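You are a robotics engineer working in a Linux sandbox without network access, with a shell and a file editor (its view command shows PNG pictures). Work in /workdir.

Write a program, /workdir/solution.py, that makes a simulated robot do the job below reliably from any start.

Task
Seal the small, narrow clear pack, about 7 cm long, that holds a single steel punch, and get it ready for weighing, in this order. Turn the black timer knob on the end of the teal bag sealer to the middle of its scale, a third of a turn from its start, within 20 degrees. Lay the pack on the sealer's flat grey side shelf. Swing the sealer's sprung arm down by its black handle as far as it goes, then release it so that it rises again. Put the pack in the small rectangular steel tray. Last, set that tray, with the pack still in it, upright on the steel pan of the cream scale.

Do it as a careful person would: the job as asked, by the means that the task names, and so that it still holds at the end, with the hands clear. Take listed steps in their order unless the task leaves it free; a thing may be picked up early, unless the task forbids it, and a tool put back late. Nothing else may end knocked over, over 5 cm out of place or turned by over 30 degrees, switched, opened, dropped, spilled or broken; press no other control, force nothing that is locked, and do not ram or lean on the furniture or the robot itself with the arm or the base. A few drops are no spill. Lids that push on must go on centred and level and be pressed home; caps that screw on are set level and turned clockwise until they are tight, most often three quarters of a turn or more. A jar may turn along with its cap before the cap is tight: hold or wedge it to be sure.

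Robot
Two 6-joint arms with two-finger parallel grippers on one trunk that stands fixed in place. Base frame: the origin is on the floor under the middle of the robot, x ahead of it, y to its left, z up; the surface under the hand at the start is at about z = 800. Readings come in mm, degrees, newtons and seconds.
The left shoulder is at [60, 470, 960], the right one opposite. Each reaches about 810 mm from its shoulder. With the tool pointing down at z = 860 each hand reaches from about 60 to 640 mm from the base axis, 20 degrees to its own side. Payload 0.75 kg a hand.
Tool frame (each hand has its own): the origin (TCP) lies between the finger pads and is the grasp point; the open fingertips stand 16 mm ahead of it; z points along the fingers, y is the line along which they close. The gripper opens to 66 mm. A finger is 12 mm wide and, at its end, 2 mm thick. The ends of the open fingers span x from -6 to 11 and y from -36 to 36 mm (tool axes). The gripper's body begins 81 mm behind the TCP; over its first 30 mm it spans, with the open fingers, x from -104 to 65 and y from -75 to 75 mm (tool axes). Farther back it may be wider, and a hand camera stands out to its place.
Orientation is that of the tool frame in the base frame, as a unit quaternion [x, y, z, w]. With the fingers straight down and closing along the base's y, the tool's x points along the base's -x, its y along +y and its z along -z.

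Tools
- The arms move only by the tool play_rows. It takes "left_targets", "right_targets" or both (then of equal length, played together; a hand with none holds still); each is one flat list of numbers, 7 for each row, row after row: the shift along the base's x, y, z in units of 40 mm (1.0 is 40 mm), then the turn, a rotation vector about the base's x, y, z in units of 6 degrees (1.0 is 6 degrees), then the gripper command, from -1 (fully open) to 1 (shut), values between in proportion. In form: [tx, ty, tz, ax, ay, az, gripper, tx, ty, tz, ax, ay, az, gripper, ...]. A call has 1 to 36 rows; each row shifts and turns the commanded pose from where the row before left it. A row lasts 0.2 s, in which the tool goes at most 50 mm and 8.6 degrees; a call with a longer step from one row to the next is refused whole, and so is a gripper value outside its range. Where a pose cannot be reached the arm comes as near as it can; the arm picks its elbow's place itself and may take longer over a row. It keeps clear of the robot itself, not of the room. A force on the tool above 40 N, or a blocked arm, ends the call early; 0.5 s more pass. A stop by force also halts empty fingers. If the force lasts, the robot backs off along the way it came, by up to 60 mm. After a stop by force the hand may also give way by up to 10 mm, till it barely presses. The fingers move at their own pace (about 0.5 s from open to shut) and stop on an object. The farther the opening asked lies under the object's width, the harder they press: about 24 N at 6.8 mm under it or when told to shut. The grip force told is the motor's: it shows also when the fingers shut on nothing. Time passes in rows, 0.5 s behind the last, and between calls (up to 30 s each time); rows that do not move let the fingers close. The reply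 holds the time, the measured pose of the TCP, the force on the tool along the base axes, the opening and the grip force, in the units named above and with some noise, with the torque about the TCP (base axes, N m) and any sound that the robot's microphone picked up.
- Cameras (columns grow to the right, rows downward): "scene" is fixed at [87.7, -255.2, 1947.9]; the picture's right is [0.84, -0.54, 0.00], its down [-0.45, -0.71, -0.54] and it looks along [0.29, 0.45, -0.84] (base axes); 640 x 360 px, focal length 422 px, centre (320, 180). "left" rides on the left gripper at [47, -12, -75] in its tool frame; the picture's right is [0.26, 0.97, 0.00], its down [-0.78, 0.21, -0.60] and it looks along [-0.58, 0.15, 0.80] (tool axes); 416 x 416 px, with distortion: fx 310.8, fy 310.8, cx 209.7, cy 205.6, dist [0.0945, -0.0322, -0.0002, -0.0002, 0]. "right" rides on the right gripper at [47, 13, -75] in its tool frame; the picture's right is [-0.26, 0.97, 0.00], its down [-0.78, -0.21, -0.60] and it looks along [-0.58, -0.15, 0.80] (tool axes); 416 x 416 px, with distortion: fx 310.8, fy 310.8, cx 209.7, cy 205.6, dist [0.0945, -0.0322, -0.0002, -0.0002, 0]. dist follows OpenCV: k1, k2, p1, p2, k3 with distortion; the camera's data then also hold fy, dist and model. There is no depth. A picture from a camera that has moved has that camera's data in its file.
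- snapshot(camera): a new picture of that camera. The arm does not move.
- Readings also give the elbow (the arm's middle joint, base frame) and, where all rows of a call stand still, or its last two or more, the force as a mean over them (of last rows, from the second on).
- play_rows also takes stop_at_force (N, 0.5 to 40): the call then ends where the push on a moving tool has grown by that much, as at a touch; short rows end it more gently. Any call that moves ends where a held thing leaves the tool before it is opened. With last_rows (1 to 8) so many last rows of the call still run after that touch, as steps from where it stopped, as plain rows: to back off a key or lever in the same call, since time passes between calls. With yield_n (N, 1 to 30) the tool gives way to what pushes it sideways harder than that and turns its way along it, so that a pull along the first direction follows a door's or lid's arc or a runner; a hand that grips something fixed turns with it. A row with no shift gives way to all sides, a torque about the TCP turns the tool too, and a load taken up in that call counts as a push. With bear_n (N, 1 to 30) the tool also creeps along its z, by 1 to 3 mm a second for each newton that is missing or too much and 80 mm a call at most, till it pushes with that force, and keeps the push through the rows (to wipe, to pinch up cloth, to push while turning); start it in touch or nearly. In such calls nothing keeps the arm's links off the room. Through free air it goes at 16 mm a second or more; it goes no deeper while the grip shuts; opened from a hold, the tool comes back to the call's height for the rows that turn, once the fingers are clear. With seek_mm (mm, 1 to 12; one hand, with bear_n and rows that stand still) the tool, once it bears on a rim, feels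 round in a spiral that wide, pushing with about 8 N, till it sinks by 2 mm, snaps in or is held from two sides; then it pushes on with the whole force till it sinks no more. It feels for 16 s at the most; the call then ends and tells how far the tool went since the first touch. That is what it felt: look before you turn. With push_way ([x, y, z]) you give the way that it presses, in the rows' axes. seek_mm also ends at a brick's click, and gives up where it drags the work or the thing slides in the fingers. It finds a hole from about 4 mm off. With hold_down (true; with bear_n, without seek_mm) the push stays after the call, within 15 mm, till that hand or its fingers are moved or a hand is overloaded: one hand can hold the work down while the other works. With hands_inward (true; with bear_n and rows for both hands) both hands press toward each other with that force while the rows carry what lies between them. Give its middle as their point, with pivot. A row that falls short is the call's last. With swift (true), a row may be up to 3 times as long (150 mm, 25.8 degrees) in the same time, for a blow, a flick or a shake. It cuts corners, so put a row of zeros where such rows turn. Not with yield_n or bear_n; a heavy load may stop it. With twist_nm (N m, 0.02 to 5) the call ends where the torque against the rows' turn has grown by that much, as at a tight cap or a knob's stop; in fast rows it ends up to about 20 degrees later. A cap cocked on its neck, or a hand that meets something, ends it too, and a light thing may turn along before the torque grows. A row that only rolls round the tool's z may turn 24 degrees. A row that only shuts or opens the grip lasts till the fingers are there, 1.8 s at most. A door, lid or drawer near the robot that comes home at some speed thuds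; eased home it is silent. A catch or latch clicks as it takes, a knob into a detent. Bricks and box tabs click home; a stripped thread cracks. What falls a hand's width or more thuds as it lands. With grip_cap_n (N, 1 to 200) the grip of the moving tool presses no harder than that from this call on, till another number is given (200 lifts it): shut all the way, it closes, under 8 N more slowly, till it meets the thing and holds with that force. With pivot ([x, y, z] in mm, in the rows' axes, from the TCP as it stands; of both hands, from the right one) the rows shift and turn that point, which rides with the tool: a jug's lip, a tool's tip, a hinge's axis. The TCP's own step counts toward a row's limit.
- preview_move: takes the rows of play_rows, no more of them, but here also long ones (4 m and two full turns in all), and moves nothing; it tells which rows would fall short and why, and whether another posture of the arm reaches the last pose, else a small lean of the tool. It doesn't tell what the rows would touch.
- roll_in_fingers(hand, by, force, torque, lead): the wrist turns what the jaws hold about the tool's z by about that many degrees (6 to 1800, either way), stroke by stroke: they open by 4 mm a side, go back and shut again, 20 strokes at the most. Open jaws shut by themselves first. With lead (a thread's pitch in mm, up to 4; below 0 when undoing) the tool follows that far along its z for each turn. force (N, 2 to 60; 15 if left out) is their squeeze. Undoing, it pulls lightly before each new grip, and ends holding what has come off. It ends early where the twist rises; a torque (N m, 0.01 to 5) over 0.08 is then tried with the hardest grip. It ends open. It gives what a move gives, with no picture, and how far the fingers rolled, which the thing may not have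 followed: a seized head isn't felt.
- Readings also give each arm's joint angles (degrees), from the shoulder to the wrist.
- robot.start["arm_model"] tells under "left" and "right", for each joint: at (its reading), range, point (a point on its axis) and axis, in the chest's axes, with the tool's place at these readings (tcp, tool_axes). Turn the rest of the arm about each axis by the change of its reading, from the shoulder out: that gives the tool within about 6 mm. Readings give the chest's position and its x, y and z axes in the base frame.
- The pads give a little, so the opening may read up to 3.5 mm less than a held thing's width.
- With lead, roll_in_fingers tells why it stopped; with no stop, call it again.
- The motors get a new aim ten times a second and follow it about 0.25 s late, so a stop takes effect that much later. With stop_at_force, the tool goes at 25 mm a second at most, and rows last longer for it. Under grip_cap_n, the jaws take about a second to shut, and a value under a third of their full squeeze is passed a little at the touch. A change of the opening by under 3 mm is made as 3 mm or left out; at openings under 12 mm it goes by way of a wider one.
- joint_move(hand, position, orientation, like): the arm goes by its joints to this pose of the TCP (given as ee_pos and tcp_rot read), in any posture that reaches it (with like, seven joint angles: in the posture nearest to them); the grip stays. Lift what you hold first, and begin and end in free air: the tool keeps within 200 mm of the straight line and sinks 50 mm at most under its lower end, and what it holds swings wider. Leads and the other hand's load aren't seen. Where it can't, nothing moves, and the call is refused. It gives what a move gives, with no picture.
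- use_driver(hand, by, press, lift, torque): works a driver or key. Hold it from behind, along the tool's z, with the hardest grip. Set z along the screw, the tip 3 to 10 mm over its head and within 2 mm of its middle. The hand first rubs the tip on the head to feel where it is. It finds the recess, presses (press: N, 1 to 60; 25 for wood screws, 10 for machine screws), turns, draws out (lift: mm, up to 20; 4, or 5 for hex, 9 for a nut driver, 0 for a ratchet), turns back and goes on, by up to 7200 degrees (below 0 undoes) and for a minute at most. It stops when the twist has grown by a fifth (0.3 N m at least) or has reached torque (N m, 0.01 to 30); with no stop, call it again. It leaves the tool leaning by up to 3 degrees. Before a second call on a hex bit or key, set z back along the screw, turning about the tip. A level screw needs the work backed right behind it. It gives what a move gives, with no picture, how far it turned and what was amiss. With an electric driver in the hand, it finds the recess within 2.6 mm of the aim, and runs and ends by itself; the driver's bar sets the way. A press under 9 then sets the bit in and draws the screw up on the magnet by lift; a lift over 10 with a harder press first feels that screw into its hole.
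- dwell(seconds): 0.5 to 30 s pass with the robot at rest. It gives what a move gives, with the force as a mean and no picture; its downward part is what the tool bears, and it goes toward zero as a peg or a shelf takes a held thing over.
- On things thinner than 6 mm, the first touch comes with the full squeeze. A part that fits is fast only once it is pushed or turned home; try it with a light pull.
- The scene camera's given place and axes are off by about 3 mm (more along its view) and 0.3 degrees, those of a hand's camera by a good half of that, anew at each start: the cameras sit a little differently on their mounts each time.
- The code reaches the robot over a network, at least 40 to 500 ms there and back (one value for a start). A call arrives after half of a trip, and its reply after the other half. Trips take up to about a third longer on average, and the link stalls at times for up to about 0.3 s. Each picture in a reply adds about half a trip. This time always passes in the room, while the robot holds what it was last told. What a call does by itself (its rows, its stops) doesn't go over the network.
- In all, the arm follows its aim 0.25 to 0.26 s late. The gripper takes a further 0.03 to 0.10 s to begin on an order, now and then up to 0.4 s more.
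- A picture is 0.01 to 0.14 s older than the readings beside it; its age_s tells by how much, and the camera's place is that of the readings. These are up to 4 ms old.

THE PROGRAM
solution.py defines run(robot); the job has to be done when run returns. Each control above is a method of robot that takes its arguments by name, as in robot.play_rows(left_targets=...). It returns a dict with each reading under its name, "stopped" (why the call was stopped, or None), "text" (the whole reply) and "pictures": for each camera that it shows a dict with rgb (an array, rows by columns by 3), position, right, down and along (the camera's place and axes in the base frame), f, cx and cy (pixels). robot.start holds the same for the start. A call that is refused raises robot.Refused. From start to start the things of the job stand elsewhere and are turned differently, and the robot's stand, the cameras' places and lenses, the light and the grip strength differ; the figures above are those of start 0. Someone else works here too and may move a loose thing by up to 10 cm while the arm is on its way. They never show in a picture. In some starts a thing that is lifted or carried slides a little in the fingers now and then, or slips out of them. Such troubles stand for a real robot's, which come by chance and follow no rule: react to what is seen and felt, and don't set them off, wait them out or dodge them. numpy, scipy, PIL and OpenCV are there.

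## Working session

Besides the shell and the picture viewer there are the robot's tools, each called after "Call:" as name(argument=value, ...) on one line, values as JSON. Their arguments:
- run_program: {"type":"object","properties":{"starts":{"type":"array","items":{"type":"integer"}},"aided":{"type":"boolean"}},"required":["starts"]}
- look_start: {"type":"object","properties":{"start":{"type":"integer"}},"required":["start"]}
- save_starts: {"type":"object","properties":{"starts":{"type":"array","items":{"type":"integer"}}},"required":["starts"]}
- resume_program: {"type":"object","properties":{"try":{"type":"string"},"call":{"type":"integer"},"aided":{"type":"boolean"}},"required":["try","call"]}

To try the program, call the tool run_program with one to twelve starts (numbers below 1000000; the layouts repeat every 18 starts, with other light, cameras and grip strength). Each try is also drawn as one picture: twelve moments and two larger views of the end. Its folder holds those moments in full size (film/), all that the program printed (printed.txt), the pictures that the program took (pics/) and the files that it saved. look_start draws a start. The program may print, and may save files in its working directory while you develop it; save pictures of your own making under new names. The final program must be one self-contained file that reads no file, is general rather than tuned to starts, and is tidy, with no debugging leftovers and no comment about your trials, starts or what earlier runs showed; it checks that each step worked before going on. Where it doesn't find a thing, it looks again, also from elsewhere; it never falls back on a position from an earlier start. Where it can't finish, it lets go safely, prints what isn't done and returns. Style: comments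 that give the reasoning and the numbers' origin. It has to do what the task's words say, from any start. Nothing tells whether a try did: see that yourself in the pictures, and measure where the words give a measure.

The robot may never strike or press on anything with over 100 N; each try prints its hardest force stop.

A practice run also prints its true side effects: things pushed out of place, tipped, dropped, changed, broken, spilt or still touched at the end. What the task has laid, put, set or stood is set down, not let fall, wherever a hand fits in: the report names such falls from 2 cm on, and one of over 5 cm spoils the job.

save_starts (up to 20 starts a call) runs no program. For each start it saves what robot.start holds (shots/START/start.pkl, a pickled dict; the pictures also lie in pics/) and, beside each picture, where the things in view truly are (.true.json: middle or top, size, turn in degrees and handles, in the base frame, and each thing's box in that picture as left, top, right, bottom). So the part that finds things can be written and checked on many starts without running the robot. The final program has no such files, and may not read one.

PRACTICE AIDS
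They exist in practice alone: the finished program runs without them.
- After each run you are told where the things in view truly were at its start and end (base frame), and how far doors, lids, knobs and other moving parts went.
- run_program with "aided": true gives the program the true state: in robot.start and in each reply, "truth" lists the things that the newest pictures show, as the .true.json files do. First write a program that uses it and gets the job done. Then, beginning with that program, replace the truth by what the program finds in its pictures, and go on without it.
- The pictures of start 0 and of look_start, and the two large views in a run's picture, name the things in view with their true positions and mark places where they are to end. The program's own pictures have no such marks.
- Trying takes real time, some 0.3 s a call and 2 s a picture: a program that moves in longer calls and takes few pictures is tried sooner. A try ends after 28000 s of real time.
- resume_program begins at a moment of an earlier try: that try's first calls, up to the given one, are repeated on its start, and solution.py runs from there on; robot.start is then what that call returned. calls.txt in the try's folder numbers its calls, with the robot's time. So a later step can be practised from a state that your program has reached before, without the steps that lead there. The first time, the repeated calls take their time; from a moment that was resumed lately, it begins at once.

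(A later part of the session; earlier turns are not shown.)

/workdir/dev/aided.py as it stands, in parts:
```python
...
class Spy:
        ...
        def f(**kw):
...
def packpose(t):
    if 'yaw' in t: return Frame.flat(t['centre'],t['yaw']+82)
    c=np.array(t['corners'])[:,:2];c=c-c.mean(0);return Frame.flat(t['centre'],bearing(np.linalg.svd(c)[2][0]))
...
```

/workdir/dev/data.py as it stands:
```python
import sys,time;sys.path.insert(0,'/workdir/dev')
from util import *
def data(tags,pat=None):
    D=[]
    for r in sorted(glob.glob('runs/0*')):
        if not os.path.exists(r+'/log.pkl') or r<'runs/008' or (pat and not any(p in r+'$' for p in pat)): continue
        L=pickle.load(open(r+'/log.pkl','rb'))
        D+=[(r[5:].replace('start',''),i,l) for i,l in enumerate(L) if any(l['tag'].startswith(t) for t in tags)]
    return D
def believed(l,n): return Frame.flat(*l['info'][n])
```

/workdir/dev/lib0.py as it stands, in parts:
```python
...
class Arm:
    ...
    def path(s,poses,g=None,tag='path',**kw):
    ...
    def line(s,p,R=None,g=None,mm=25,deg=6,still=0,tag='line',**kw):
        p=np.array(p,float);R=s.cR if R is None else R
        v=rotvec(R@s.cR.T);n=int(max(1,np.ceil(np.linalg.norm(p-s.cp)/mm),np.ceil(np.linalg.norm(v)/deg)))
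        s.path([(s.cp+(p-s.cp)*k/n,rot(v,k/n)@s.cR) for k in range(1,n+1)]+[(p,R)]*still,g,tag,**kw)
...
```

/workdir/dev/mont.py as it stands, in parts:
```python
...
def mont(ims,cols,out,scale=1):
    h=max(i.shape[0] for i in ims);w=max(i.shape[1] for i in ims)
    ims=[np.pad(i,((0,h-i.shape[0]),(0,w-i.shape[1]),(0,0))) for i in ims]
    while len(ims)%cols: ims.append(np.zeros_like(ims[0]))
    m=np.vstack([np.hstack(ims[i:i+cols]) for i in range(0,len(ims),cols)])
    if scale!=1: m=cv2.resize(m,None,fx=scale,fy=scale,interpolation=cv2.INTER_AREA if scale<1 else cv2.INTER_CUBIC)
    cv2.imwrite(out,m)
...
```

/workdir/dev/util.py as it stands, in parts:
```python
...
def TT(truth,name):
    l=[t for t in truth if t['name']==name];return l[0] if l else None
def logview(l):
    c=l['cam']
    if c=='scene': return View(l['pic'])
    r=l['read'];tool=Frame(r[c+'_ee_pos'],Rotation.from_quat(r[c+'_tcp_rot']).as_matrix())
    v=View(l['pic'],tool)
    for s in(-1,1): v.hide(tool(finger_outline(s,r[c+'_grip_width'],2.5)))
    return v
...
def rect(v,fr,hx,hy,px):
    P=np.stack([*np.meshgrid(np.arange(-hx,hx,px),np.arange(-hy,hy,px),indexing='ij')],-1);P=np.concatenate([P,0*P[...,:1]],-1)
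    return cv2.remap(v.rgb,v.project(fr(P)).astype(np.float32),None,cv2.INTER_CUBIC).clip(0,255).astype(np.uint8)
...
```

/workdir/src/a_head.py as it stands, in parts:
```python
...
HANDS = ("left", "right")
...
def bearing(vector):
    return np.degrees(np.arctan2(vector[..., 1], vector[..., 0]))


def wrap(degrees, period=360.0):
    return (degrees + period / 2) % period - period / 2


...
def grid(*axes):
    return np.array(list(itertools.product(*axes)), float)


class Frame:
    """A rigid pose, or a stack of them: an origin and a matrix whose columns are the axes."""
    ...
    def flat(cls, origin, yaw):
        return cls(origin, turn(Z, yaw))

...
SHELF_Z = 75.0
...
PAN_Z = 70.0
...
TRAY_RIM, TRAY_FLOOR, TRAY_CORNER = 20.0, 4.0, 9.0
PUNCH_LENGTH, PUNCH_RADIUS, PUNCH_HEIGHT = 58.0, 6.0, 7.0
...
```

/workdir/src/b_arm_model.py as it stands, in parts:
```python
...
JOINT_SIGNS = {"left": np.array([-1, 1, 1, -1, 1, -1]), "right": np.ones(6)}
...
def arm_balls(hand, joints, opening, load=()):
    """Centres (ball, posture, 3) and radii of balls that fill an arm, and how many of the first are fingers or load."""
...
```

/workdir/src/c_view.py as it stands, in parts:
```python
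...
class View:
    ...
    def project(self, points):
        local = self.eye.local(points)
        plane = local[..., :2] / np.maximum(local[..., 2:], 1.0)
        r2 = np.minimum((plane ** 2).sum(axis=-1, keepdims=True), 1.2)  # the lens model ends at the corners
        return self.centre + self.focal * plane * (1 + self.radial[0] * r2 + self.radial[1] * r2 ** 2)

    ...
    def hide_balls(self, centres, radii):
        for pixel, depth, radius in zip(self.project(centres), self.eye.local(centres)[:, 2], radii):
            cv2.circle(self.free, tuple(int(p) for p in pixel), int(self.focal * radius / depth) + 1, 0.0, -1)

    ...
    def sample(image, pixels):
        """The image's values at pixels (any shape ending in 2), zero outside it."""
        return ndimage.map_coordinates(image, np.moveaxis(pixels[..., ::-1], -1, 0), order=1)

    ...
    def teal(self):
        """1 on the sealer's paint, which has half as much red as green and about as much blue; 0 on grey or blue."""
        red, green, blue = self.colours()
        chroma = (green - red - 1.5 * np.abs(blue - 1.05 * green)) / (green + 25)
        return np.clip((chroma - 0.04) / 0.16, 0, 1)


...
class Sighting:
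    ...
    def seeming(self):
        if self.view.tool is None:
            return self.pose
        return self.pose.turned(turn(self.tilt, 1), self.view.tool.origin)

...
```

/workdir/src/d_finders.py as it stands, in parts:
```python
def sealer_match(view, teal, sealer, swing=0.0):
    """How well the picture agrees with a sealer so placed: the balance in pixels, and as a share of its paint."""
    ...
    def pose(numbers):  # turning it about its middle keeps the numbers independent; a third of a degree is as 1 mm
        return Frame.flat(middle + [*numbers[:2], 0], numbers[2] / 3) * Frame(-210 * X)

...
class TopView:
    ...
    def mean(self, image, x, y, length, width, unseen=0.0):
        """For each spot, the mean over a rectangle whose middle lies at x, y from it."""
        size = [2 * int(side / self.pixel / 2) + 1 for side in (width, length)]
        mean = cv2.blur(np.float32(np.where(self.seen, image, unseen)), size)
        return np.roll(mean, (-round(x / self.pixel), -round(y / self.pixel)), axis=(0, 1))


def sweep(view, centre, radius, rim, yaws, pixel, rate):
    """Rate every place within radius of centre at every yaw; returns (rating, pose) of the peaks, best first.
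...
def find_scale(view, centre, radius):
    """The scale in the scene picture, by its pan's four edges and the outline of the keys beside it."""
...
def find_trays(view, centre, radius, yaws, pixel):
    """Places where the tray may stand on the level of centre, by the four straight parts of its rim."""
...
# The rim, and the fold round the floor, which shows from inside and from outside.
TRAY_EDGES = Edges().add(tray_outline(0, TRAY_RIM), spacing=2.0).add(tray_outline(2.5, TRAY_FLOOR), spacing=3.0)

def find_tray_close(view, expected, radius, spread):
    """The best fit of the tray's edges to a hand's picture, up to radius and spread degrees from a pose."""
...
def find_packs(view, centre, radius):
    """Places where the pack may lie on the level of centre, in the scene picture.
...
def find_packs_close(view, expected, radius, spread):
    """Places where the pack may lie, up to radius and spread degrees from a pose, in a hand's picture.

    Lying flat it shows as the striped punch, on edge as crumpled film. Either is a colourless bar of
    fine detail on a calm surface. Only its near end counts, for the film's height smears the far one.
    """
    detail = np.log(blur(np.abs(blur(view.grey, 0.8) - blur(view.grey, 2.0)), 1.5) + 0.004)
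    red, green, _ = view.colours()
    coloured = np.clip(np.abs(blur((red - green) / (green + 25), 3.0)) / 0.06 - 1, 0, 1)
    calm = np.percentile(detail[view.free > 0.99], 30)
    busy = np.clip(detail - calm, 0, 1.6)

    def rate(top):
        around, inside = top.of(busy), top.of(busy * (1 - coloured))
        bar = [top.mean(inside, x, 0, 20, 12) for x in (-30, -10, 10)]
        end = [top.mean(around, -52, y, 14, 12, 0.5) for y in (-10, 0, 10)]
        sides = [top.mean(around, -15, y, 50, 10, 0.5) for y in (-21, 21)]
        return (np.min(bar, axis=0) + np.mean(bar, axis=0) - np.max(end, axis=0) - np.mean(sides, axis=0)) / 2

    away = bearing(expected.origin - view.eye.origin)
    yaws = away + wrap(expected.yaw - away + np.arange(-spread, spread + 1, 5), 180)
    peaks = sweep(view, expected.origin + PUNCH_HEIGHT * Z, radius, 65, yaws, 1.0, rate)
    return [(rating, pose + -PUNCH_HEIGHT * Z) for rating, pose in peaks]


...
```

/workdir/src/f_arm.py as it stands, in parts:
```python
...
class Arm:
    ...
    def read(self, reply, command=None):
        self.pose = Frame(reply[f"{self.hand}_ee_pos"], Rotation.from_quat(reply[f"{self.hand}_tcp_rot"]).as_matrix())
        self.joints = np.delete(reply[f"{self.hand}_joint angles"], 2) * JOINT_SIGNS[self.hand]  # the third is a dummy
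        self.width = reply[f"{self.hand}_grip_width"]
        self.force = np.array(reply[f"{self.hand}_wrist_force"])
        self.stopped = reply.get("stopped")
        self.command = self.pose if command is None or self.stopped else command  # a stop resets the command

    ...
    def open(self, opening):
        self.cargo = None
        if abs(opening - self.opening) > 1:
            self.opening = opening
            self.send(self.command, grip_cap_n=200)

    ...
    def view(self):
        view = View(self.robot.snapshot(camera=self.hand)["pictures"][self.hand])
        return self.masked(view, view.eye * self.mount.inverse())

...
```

```bash
cd /workdir && sed -i 's/tray_outline(0, TRAY_RIM), spacing=2.0).add(tray_outline(2.5, TRAY_FLOOR)/tray_outline(0.9, TRAY_RIM), spacing=2.0).add(tray_outline(2.0, 2.5)/' src/d_finders.py && cat > dev/t.py <<'EOF'
import sys,copy;sys.path.insert(0,'/workdir/dev')
from data import *
ims=[]
for r,i,l in data(['onshelf','afterlever','end','traylifted']):
    v=logview(l)
    for h in HANDS:
        c,rr,_=arm_balls(h,(np.delete(l['read'][h+'_joint angles'],2)*JOINT_SIGNS[h])[None],66);v.hide_balls(c[:,0],rr+10)
    k=believed(l,'sealer');P=packpose(TT(l['truth'],'wrapped punch'))
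    if l['tag'] in('onshelf','afterlever'):
        c=find_packs(v,k([189,-91,SHELF_Z]),90)
        print(r,l['tag'],[('%.2f'%a,(p.origin-P.origin)[:2].round(),round(wrap(p.yaw-P.yaw,180))) for a,p in c[:3]],'lever',['%.2f'%sealer_match(v,v.teal(),k,s)[1] for s in(0,5,11,22)])
        if l['tag']=='onshelf': ims.append(rect(v,k*Frame([189,-91,SHELF_Z]),110,110,.7)[:,:,::-1])
    elif l['tag']=='end':
        sc=find_scale(v,np.array([600,0,0]),330);T=TT(l['truth'],'small parts tray')
        c=find_trays(v,sc[0][1]([0,0,PAN_Z]),110,np.arange(0,180,4),2.5)
        print(r,'END scale',(sc[0][1].origin-k.origin-[283,-299,0])[:2],'%.2f %.2f'%(sc[0][0],sc[1][0]),[('%.2f'%a,(p.origin-T['centre'])[:2].round(),round(wrap(p.yaw-T['yaw'],180))) for a,p in c[:3]])
mont(ims,5,'pics/p0.png')
ims=[]
for r,i,l in data(['tray']):
    if l['tag']!='tray': continue
    v=logview(l);e=believed(l,'tray');s=find_tray_close(v,e,45,20);f=s.seeming()
    v.hide_balls(f(TRAY_EDGES.points),np.full(len(TRAY_EDGES.points),2.5))
    c=find_packs_close(v,Frame.flat(f([0,0,TRAY_FLOOR]),s.pose.yaw),35,35)
    T=TT(l['truth'],'small parts tray');P=packpose(TT(l['truth'],'wrapped punch'))
    print(r,i,(s.pose.origin-e.origin),'%.2f'%s.support,[('%.2f'%a,(p.origin-f.origin)[:2].round(),round(wrap(p.yaw-P.yaw,180))) for a,p in c[:3]],'true',(P.origin-T['centre'])[:2])
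EOF
python3 dev/t.py
```

```text
008_0 onshelf [('0.94', array([10., -2.]), -17), ('0.63', array([-22., -63.]), -24), ('0.54', array([-8., 94.]), -17)] lever ['0.91', '0.65', '0.42', '0.22']
008_0 afterlever [('0.94', array([12., -1.]), -17), ('0.60', array([ -7., -64.]), -24), ('0.53', array([-8., 94.]), -17)] lever ['0.91', '0.65', '0.43', '0.22']
008_1 onshelf [('1.54', array([ 0., -4.]), 2), ('0.61', array([ 83., -64.]), -66), ('0.39', array([-25., -23.]), -58)] lever ['1.00', '0.76', '0.50', '0.25']
008_1 afterlever [('1.62', array([ 0., -4.]), 2), ('0.63', array([ 83., -64.]), -66), ('0.37', array([-27., -21.]), -58)] lever ['1.00', '0.76', '0.50', '0.25']
008_17 onshelf [('1.35', array([  3., -15.]), -1), ('0.38', array([34., 75.]), 89), ('0.36', array([-5., 76.]), -31)] lever ['1.15', '0.92', '0.65', '0.31']
008_17 afterlever [('1.35', array([  3., -15.]), -1), ('0.39', array([-5., 76.]), -31), ('0.37', array([34., 75.]), 89)] lever ['1.15', '0.92', '0.64', '0.31']
008_17 END scale [ 1.4 -0.4] 0.36 0.32 [('0.82', array([-0., -7.]), -2), ('0.35', array([-27.,  22.]), -2), ('0.33', array([59., 31.]), -42)]
009_5 onshelf [('1.35', array([-1., -3.]), -2), ('0.32', array([ 85., -69.]), -32), ('0.27', array([-35., -21.]), -39)] lever ['1.02', '0.82', '0.57', '0.28']
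009_5 afterlever [('1.31', array([-1., -3.]), -2), ('0.53', array([ 86., -69.]), -39), ('0.33', array([-35., -23.]), -39)] lever ['1.02', '0.82', '0.57', '0.29']
009_5 END scale [1.5 2.8] 0.54 0.45 [('0.84', array([-2.,  4.]), -1), ('0.45', array([23., 20.]), -1), ('0.41', array([ 23., -66.]), -29)]
009_6 onshelf [('1.33', array([-8., -7.]), -8), ('0.61', array([ 90., -75.]), -38), ('0.18', array([ 40., -76.]), -8)] lever ['1.05', '0.83', '0.57', '0.29']
009_6 afterlever [('1.33', array([-8., -7.]), -8), ('0.61', array([ 88., -74.]), -38), ('0.17', array([ 50., -74.]), -8)] lever ['1.05', '0.83', '0.57', '0.29']
009_8 onshelf [('1.52', array([-8., -1.]), -2), ('0.45', array([-35.,   4.]), -55), ('0.26', array([ -0., -51.]), -10)] lever ['1.10', '1.01', '0.92', '0.84']
009_8 afterlever [('1.53', array([-4.,  3.]), 5), ('0.45', array([-35.,   4.]), -55), ('0.27', array([ -0., -51.]), -10)] lever ['1.10', '1.01', '0.92', '0.84']
009_8 END scale [2.6 0. ] 0.46 0.38 [('0.83', array([-9.,  1.]), 0), ('0.40', array([ 49., -36.]), 24), ('0.39', array([-61.,  46.]), 24)]
010_11 onshelf [('1.50', array([ 7., -5.]), 1), ('0.37', array([ -9., -33.]), 39), ('0.10', array([40., 98.]), -6)] lever ['0.83', '0.64', '0.45', '0.23']
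010_11 afterlever [('1.49', array([ 7., -5.]), 1), ('0.30', array([ -9., -33.]), 39), ('0.10', array([40., 98.]), -6)] lever ['0.83', '0.63', '0.44', '0.22']
010_11 END scale [2.8 3. ] 0.65 0.49 [('0.85', array([3., 9.]), 1), ('0.47', array([ 48., -26.]), 29), ('0.44', array([59., 80.]), -55)]
010_15 onshelf [('0.80', array([15.,  7.]), 6), ('0.59', array([-13.,  15.]), -9), ('0.48', array([ 32., -50.]), -17)] lever ['0.98', '0.78', '0.58', '0.29']
010_15 afterlever [('0.84', array([11.,  3.]), -2), ('0.69', array([-12.,  17.]), -2), ('0.48', array([ 32., -50.]), -17)] lever ['0.98', '0.78', '0.57', '0.29']
010_15 END scale [6.1 3.8] 0.49 0.36 [('0.72', array([-2.,  3.]), 0), ('0.39', array([91., 57.]), -44), ('0.34', array([-31.,  59.]), -44)]
010_7 onshelf [('0.72', array([-10.,  -2.]), 7), ('0.05', array([-44., -14.]), -53), ('0.00', array([ 11., 102.]), -83)] lever ['1.02', '0.86', '0.65', '0.32']
010_7 afterlever [('0.73', array([-10.,  -2.]), 7), ('0.04', array([-41., -14.]), -46), ('0.00', array([ 10., 100.]), -83)] lever ['1.01', '0.86', '0.65', '0.31']
010_7 END scale [ 5.2 -3.1] 0.57 0.37 [('0.81', array([-4.,  0.]), 1), ('0.40', array([70., 65.]), -51), ('0.36', array([ 51., -44.]), 45)]
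008_17 18 [-2.2 -2.7 -4.4] 0.98 [('1.13', array([3., 6.]), -1), ('0.34', array([-33.,   8.]), 4)] true [ 2. 11.]
008_17 21 [-2.9  1.6 -2.7] 0.98 [('1.13', array([1., 4.]), 0), ('0.30', array([ 22., -13.]), 30)] true [6. 5.]
009_5 19 [1.3 0.2 1.1] 0.97 [('1.08', array([ 1., -1.]), -8), ('0.22', array([ -9., -27.]), -28)] true [1. 4.]
009_5 22 [ 2.  -0.9  0.6] 0.98 [('0.97', array([  1., -11.]), -20), ('0.13', array([-27., -19.]), -40)] true [4. 0.]
009_8 18 [ 5.2 -2.1 -2.4] 0.93 [('1.01', array([-4.,  9.]), 2), ('0.07', array([-14., -23.]), -33)] true [3. 0.]
009_8 21 [ 6.1 -1.7  0. ] 0.97 [('0.93', array([-1.,  3.]), -8)] true [1. 0.]
010_11 19 [-0.5  2.1  0.6] 0.96 [('0.92', array([-4.,  7.]), -6), ('0.07', array([  8., -24.]), 4)] true [5. 5.]
010_11 22 [-2.4  2.9 -2.1] 0.96 [('0.92', array([-1.,  7.]), 5), ('0.14', array([-13., -19.]), -5)] true [ 5. -1.]
010_15 19 [-2.2  1.5  1.4] 0.99 [('1.41', array([12., -3.]), -3), ('0.04', array([-26.,  -0.]), 42)] true [ 2. -3.]
010_15 22 [-2.4 -1.5  0.9] 0.98 [('1.14', array([4., 3.]), -7), ('0.36', array([-25., -25.]), 3)] true [3. 0.]
010_7 19 [ 3.9 -7.4 -0.3] 0.99 [('1.14', array([-1., -1.]), -7), ('0.35', array([ 15., -25.]), -37), ('0.16', array([-25.,  18.]), -22)] true [-5. -3.]
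010_7 22 [  4.8 -11.9   0. ] 0.83 [('1.01', array([15.,  3.]), -16), ('0.21', array([-8., 26.]), 9), ('0.16', array([-24., -15.]), -6)] true [11. 13.]
```

View /workdir/pics/p0.png

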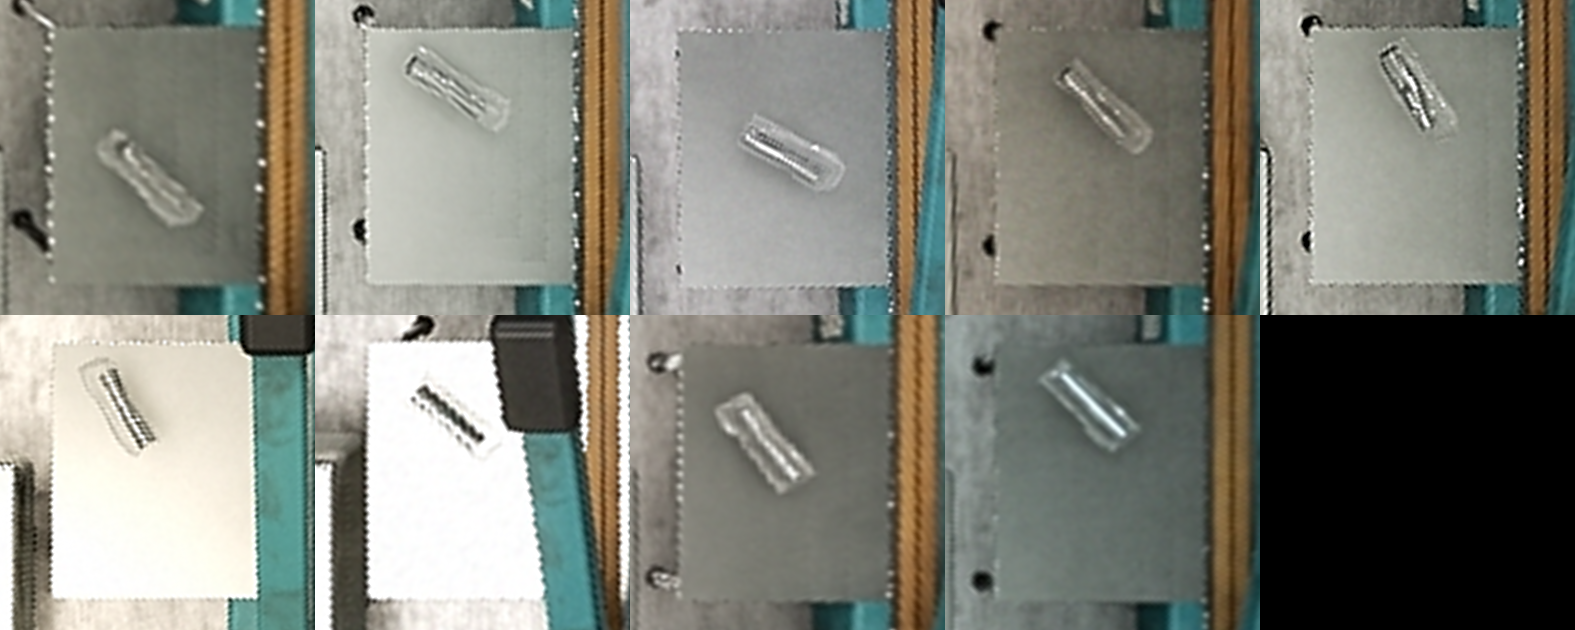

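```bash
cd /workdir && python3 - <<'EOF'
s=open('src/d_finders.py').read()
s=s.replace('''    away = bearing(expected.origin - view.eye.origin)
    yaws = away + wrap(expected.yaw - away + np.arange(-spread, spread + 1, 5), 180)
    peaks = sweep(view, expected.origin + PUNCH_HEIGHT * Z, radius, 65, yaws, 1.0, rate)
    return [(rating, pose + -PUNCH_HEIGHT * Z) for rating, pose in peaks]
''','''    def middle(punch):  # a flat pack's middle is 7 mm from its punch, on the side where the film's rim shows
        left, right = (view.sample(busy * view.free, view.project(punch(grid(range(-30, 21), side * np.arange(12, 27), [0]))))
                       for side in (1, -1))
        return punch * Frame([0, 7 * np.tanh((left.mean() - right.mean()) / 0.2), -PUNCH_HEIGHT])

    away = bearing(expected.origin - view.eye.origin)
    yaws = away + wrap(expected.yaw - away + np.arange(-spread, spread + 1, 5), 180)
    peaks = sweep(view, expected.origin + PUNCH_HEIGHT * Z, radius, 65, yaws, 1.0, rate)
    return [(rating, middle(punch)) for rating, punch in peaks]
''')
open('src/d_finders.py','w').write(s)
EOF
cat > dev/t.py <<'EOF'
import sys;sys.path.insert(0,'/workdir/dev')
from data import *
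ims=[]
for r,i,l in data(['pack55']):
    v=logview(l);e=believed(l,'pack');t0=time.time()
    c=find_packs_close(v,e,45,35)
    p=c[0][1];im=rect(v,p+8*Z,70,45,.5)[:,:,::-1].copy()
    cv2.rectangle(im,(90-64,140-58),(90+64,140+58),(0,0,255),1);cv2.line(im,(90,0),(90,20),(0,0,255),1)
    ims+=[lab(im[:,:,::-1],f'{r} {i}')]
mont(ims,9,'pics/p0.png')
EOF
python3 dev/t.py
```

```text
(no output)
```

View /workdir/pics/p0.png

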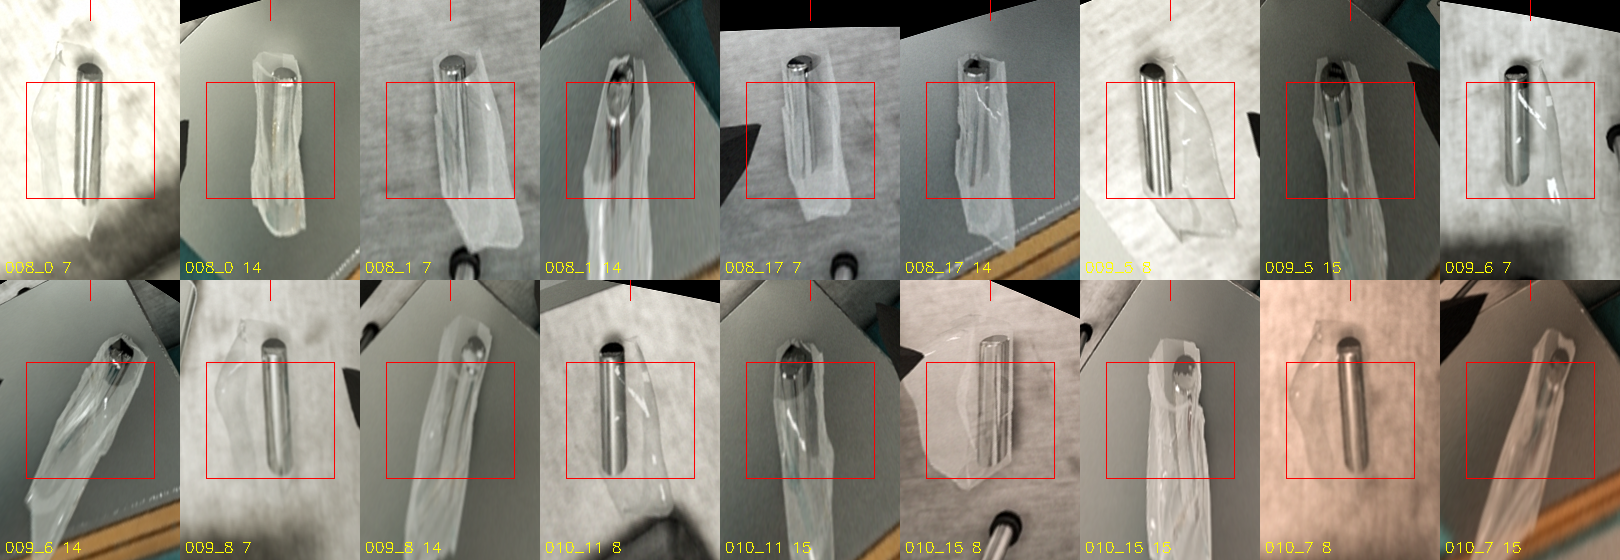

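```bash
cd /workdir && wc -l src/*.py dev/*.py && cat src/a_head.py src/b_arm_model.py
```

```text
  192 src/a_head.py
  144 src/b_arm_model.py
  223 src/c_view.py
  219 src/d_finders.py
  240 src/e_planning.py
  158 src/f_arm.py
  184 src/g_job.py
   72 dev/aided.py
   22 dev/ba.py
   10 dev/data.py
   27 dev/e1.py
   38 dev/e2.py
   28 dev/geo.py
   26 dev/kin.py
   24 dev/lag.py
   70 dev/lib0.py
   13 dev/mont.py
   12 dev/plot.py
   14 dev/prep.py
   10 dev/t.py
   15 dev/tdial.py
   12 dev/tpack.py
   30 dev/tplan.py
   25 dev/tscene.py
   13 dev/ttray.py
   31 dev/util.py
 1852 total
"""Seal a pack that holds a steel punch and get it ready for weighing.

The steps: set the sealer's timer, lay the pack on the sealer's shelf, swing the
sealer's arm down and let it rise, put the pack in the tray, set the tray on the scale.

The scene camera gives a rough map (good to about a centimetre). A hand reads its own
tilt up to 6 degrees wrong, so each thing is found again with that hand's camera from
close by, where the tilt matters little, and heights are found by touch. Most of the work
lies near the end of both arms' reach, so hand and lean are chosen by a search over
grips, with a model of the arms and of the things on the bench.

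Units are mm, degrees and newtons; places are in the base frame unless said otherwise.
"""
import itertools

import cv2
import numpy as np
from scipy import ndimage
from scipy.optimize import minimize
from scipy.sparse.csgraph import dijkstra
from scipy.spatial.transform import Rotation

X, Y, Z = np.eye(3)
HANDS = ("left", "right")


class Trouble(Exception):
    """A step cannot be done as things stand."""


# ---------------------------------------------------------------------------- geometry

def turn(axis, degrees):
    """Rotation matrix (or a stack of them) about an axis."""
    return Rotation.from_rotvec(np.multiply.outer(np.radians(degrees), axis)).as_matrix()


def turn_vector(matrix):
    """Rotation vector of a matrix, in degrees."""
    return np.degrees(Rotation.from_matrix(matrix).as_rotvec())


def bearing(vector):
    return np.degrees(np.arctan2(vector[..., 1], vector[..., 0]))


def wrap(degrees, period=360.0):
    return (degrees + period / 2) % period - period / 2


def ring(radius, degrees):
    return radius * np.stack([np.cos(np.radians(degrees)), np.sin(np.radians(degrees))], axis=-1)


def grid(*axes):
    return np.array(list(itertools.product(*axes)), float)


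class Frame:
    """A rigid pose, or a stack of them: an origin and a matrix whose columns are the axes."""

    def __init__(self, origin, axes=np.eye(3)):
        origin, axes = np.array(origin, float), np.array(axes, float)
        stack = np.broadcast_shapes(origin.shape[:-1], axes.shape[:-2])
        self.origin, self.axes = np.broadcast_to(origin, stack + (3,)), np.broadcast_to(axes, stack + (3, 3))

    @classmethod
    def flat(cls, origin, yaw):
        return cls(origin, turn(Z, yaw))

    @classmethod
    def join(cls, frames):
        return cls(np.vstack([f.origin for f in frames]), np.vstack([f.axes.reshape(-1, 3, 3) for f in frames]))

    @property
    def yaw(self):
        return bearing(self.axes[..., 0])

    def __call__(self, points):
        """From this frame's coordinates to the outer ones."""
        return np.einsum("...ij,...j->...i", self.axes, np.asarray(points, float)) + self.origin

    def local(self, points):
        return (np.asarray(points, float) - self.origin) @ self.axes

    def inverse(self):
        return Frame(self.local(np.zeros(3)), self.axes.T)

    def __mul__(self, inner):
        return Frame(self(inner.origin), self.axes @ inner.axes)

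    def __add__(self, shift):
        return Frame(self.origin + shift, self.axes)

    def __getitem__(self, index):
        return Frame(self.origin[index], self.axes[index])

    def __len__(self):
        return len(self.origin)

    def turned(self, matrix, centre):
        return Frame(centre + matrix @ (self.origin - centre), matrix @ self.axes)

    def line_to(self, other, mm, degrees):
        """The poses of a straight move to another pose, in steps of at most that size."""
        shift, spin = other.origin - self.origin, turn_vector(other.axes @ self.axes.T)
        steps = int(max(np.linalg.norm(shift) / mm, np.linalg.norm(spin) / degrees)) + 1
        shares = np.arange(1, steps + 1) / steps
        return Frame(self.origin + np.outer(shares, shift), turn(spin, shares) @ self.axes)

    def through(self, corners, mm, degrees):
        return Frame.join([a.line_to(b, mm, degrees) for a, b in zip([self, *corners], corners)])

    def distance(self, other):
        return np.linalg.norm(other.origin - self.origin)

    def angle(self, other):
        return np.linalg.norm(turn_vector(other.axes @ self.axes.T))


class Box:
    """A box given by two opposite corners in a frame."""

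    def __init__(self, frame, low, high):
        self.frame, self.low, self.high = frame, np.array(low, float), np.array(high, float)

    def corners(self, margin=0.0):
        return self.frame(grid(*zip(self.low - margin, self.high + margin)))

    def distance(self, points):
        """Signed distance of points from the box's skin."""
        local = self.frame.local(points)
        out = np.maximum(self.low - local, local - self.high)
        return np.linalg.norm(np.maximum(out, 0), axis=-1) + np.minimum(out.max(axis=-1), 0)


def tool_axes(yaw, pitch=0.0, roll=0.0):
    """Fingers down, then leant forward by pitch, sideways by roll, and turned to face yaw."""
    return turn(Z, yaw) @ turn(X, roll) @ turn(-Y, pitch) @ np.diag([-1.0, 1.0, -1.0])


# ------------------------------------------------------------------- the things' shapes
# Sizes were measured in rectified camera pictures. Each thing's frame stands on its support.

BENCH_Z = 800.0

# The sealer's frame lies under the middle of its knob, with x along the body.
KNOB = np.array([0.0, 0.0, 33.0])
KNOB_RADIUS, KNOB_FACE_X, PANEL_X = 10.5, -7.0, 8.0
LABEL_HALF_WIDTH, LABEL_LOW, LABEL_HIGH = 35.5, 10.7, 67.2
HINGE = np.array([379.0, 0.0, 97.0])
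HANDLE_TOP = np.array([68.0, 0.0, 248.0])  # the middle of the handle's upper face, arm raised
LEVER_SWING = 22.0
SHELF_Z = 75.0

# The scale's frame lies under the middle of its pan, with x towards its keys.
PAN_HALF = np.array([94.0, 105.0])
PAN_Z = 70.0

# The tray's and the pack's frames lie under their middles, with x along their length.
TRAY_HALF = np.array([62.5, 37.5])
TRAY_RIM, TRAY_FLOOR, TRAY_CORNER = 20.0, 4.0, 9.0
PUNCH_LENGTH, PUNCH_RADIUS, PUNCH_HEIGHT = 58.0, 6.0, 7.0


def sealer_parts(sealer, swing=0.0):
    """The sealer as named boxes, from the lowest up, with its arm swung down by so much."""
    lever = sealer * Frame(HINGE, turn(Y, LEVER_SWING - swing))
    return {
        "knob": Box(sealer, [-8, -11, 22], [8, 11, 44]),
        "body": Box(sealer, [9, -40, 9], [408, 40, 72]),
        "near leg": Box(sealer, [103, -163, 0], [119, -147, 72]),
        "far leg": Box(sealer, [259, -163, 0], [275, -147, 72]),
        "shelf": Box(sealer, [99, -164, 72], [279, -18, SHELF_Z]),
        "jaw": Box(sealer, [59, -17, 71], [319, 17, 76]),
        "hinge": Box(sealer, [356, -30, 71], [398, 30, 110]),
        "lever": Box(lever, [-305, -16, -11], [16, 16, 10]),
        "handle": Box(lever, [-383, -22, 0], [-305, 22, 22]),
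    }


def scale_box(scale):
    return Box(scale, [-96, -106, 0], [152, 106, PAN_Z])


def tray_box(tray):
    return Box(tray, [*-TRAY_HALF, 0], [*TRAY_HALF, TRAY_RIM])


def pack_box(pack):
    # The film stands up to 39 mm high once the fingers have rolled the pack on its edge.
    return Box(pack, [-38, -20, 0], [38, 20, 39])


# ------------------------------------------------------------------- a model of the arms
# Lengths and limits are those of robot.start["arm_model"]. The left arm's upright joints read
# with the other sign; here all angles have the right arm's sense.

SHOULDERS = {"left": np.array([60.0, 470.0, 960.0]), "right": np.array([60.0, -470.0, 960.0])}
JOINT_SIGNS = {"left": np.array([-1, 1, 1, -1, 1, -1]), "right": np.ones(6)}
UPPER_ARM, FOREARM, HAND = np.array([60.0, 0.0, 300.0]), 300.0, 200.0
JOINT_LOW = np.array([-175, -104, 2, -175, -105, -175])
JOINT_HIGH = np.array([175, 70, 178, 175, 126, 175])
REACH = 598.0  # shoulder to wrist: 606 at full stretch, less what it takes to make up for sag
WIDE_OPEN = 66.0

# The hand as balls (x, y, z, radius) in the tool frame. A finger's y counts from its pad.
FINGER_BALLS = np.array([(s * x, y, z, r) for s in (-1, 1)
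                         for x, y, z, r in ((4, 0, 13, 3), (8, 4, -4, 6), (12, 8, -25, 9))])
HAND_BALLS = np.array([(x, y, -60, 17) for x in (-15, 15) for y in (-42, -14, 14, 42)]  # the fingers' roots
                      + [(0, y, -92, 24) for y in (-54, -18, 18, 54)]  # their rail
                      + [(53, y, -85, 14) for y in (-13, 13)]  # the hand's camera, either hand
                      + [(-80, 0, -124, 33), (-45, 0, -124, 25)]  # the box on the hand's back
                      + [(0, 0, z, 39) for z in (-130, -165, -200)], float)  # motor and wrist

FURNITURE = {"bench": Box(Frame([0, 0, 0]), [-999, -1999, 0], [1999, 1999, BENCH_Z]),
             "deck": Box(Frame([0, 0, 0]), [-300, -600, 790], [180, 600, 833]),
             "pole": Box(Frame([0, 0, 0]), [-100, -40, 0], [-20, 40, 2000])}


def forward(hand, joints):
    """The elbow's place and the tool's pose for these joint angles."""
    q = np.transpose(joints)
    upper = turn(Z, q[0]) @ turn(Y, q[1])
    fore = upper @ turn(Y, q[2])
    elbow = SHOULDERS[hand] + upper @ UPPER_ARM
    axes = fore @ turn(Z, q[3]) @ turn(Y, q[4]) @ turn(Z, q[5])
    return elbow, Frame(elbow + FOREARM * fore[..., 2] + HAND * axes[..., 2], axes)


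def unease(room, plenty):
    """A cost that is 0 with plenty of room, rises to 1 as the room runs out, and is then infinite."""
    return np.where(room > 0, np.clip(1 - room / plenty, 0, 1) ** 2, np.inf)


def postures(hand, tools):
    """Joint angles for a stack of tool poses and how awkward they are; index 0 or 1 is the wrist's side."""
    wrist = tools([0, 0, -HAND]) - SHOULDERS[hand]
    span, upper = np.linalg.norm(wrist, axis=1), np.linalg.norm(UPPER_ARM)
    bend = np.arccos(np.clip((span ** 2 - upper ** 2 - FOREARM ** 2) / (2 * upper * FOREARM), -1, 1))
    lean = np.arccos(wrist[:, 2] / span) - np.arctan2(FOREARM * np.sin(bend), upper + FOREARM * np.cos(bend))
    crook = np.arctan2(UPPER_ARM[0], UPPER_ARM[2])
    arm = [bearing(wrist), np.degrees(lean - crook), np.degrees(bend + crook)]
    rest = (turn(Z, arm[0]) @ turn(Y, arm[1] + arm[2])).swapaxes(1, 2) @ tools.axes
    joints = np.array([np.stack(arm + [bearing(side * rest[:, :, 2]),
                                       side * np.degrees(np.arccos(rest[:, 2, 2].clip(-1, 1))),
                                       bearing(side * rest[:, 2] * [-1, 1, 0])], axis=1) for side in (1, -1)])
    spare = np.minimum(joints - JOINT_LOW, JOINT_HIGH - joints).min(axis=2)
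    # A straight wrist is singular: there a small move of the tool spins the forearm.
    return joints, 2 * unease(REACH - span, 30) + unease(spare - 4, 20) + unease(np.abs(joints[..., 4]) - 10, 20)


def leading(hand, joints, lead):
    """The commands that take an arm through postures, when the command now leads the first of them by lead.

    A joint stays put while its command is within a band of friction, which gravity shifts and widens.
    So a joint that turns back needs its command moved across the band first: 2.7 degrees or 25 mm at
    the outstretched shoulder. The bands are taken a little narrower than measured, so as not to overshoot.
    """
    elbow, tools = forward(hand, joints)
    masses = (elbow + tools([0, 0, -HAND]) + tools([0, 0, -120])) / 3 - SHOULDERS[hand]
    arm = (masses[:, :2] * ring(1.0, joints[:, 0])).sum(axis=1)[:, None]  # of gravity about the shoulder
    middle = np.array([0, 0, -0.35, 0, 0, 0]) - arm * [0, 0.00375, 0, 0, 0, 0]
    half = np.array([0.15, 0.45, 0.4, 0.25, 0.25, 0.25]) + arm * [0, 0.0016, 0, 0, 0, 0]
    # A lead beyond the band is a load or a push. It is kept for a small correction, not for a new move.
    most = 5 if np.abs(joints[-1] - joints[0]).max() < 3 else 1
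    places = [np.clip((lead - middle[0]) / half[0], -most, most)]
    for step in np.diff(joints, axis=0):
        places.append(np.clip(places[-1] + 12 * step, np.minimum(places[-1], -1), np.maximum(places[-1], 1)))
    return (joints + middle + half * places)[1:]


def arm_balls(hand, joints, opening, load=()):
    """Centres (ball, posture, 3) and radii of balls that fill an arm, and how many of the first are fingers or load."""
    elbow, tools = forward(hand, joints)
    finger = FINGER_BALLS + [0, opening / 2, 0, 0]
    tips = np.vstack([finger, finger * [1, -1, 1, 1], np.reshape(load, (-1, 4))])
    balls = np.vstack([tips, HAND_BALLS])
    # A hand that is 3.5 degrees off its reading is 6 percent of the way from its tips off its place.
    radii = balls[:, 3] + 0.06 * np.linalg.norm(balls[:, :3], axis=1)
    wrist, shares = tools([0, 0, -HAND]), np.linspace(1 / 6, 1, 6)[:, None, None]
    centres = np.vstack([tools(balls[:, None, :3]), wrist + shares * (elbow - wrist),
                         elbow + shares[:4] * (SHOULDERS[hand] - elbow)])
    return centres, np.r_[radii, np.full(10, 45.0)], len(tips)


def clearance(hand, joints, opening, boxes, touching=(), load=()):
    """The least gap between arm and boxes for each of a stack of postures.

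    The fingers, and the balls of a load (tool frame), may touch the boxes named in touching.
    """
    centres, radii, tips = arm_balls(hand, joints, opening, load)
    return np.min([(box.distance(centres) - radii[:, None])[tips * (name in touching):].min(axis=0)
                   for name, box in boxes.items()], axis=0)


def follow(hand, joints, path):
    """The postures along a finely stepped path of the tool, or None where the arm cannot follow it."""
    both, awkward = postures(hand, path)
    side = int(joints[4] < 0)
    if not np.isfinite(awkward[side]).all() or np.abs(np.diff(np.vstack([joints, both[side]]), axis=0)).max() > 40:
        return None
    return both[side]


def between(start, end, degrees):
    return np.linspace(start, end, int(np.abs(end - start).max() / degrees) + 2)


def route(hand, start, end, opening, boxes):
    """Postures that lead from one to another through free air, joined by straight moves of the joints."""
    ends = np.array([start, end])
    need = min(25.0, clearance(hand, ends, opening, boxes).min() - 2)

    def free(a, b):
        return clearance(hand, between(a, b, 3), opening, boxes).min() > need

    if free(start, end):
        return [end]
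    # Try by way of postures with the arm lifted or drawn in, and with the wrist as at either end.
    nodes = [start, end] + [np.r_[a[:3] + (0, -lift, bend), b[3:]].clip(JOINT_LOW + 5, JOINT_HIGH - 5)
                            for a in ends for b in ends
                            for lift, bend in ((10, 0), (25, 0), (45, 25), (15, -35), (30, -60))]
    length = np.array([[np.linalg.norm((a - b) * [3, 3, 2, 1, 1, 0.5]) + 20 for a in nodes] for b in nodes])
    while True:  # take the shortest way and strike out its blocked legs until it has none
        total, before = dijkstra(length, indices=0, return_predecessors=True)
        if np.isinf(total[1]):
            raise Trouble(f"the {hand} arm has no free way")
        way = [1]
        while way[0]:
            way.insert(0, before[way[0]])
        blocked = [leg for leg in zip(way, way[1:]) if not free(nodes[leg[0]], nodes[leg[1]])]
        if not blocked:
            return [nodes[i] for i in way[1:]]
        for a, b in blocked:
            length[a, b] = length[b, a] = np.inf
```

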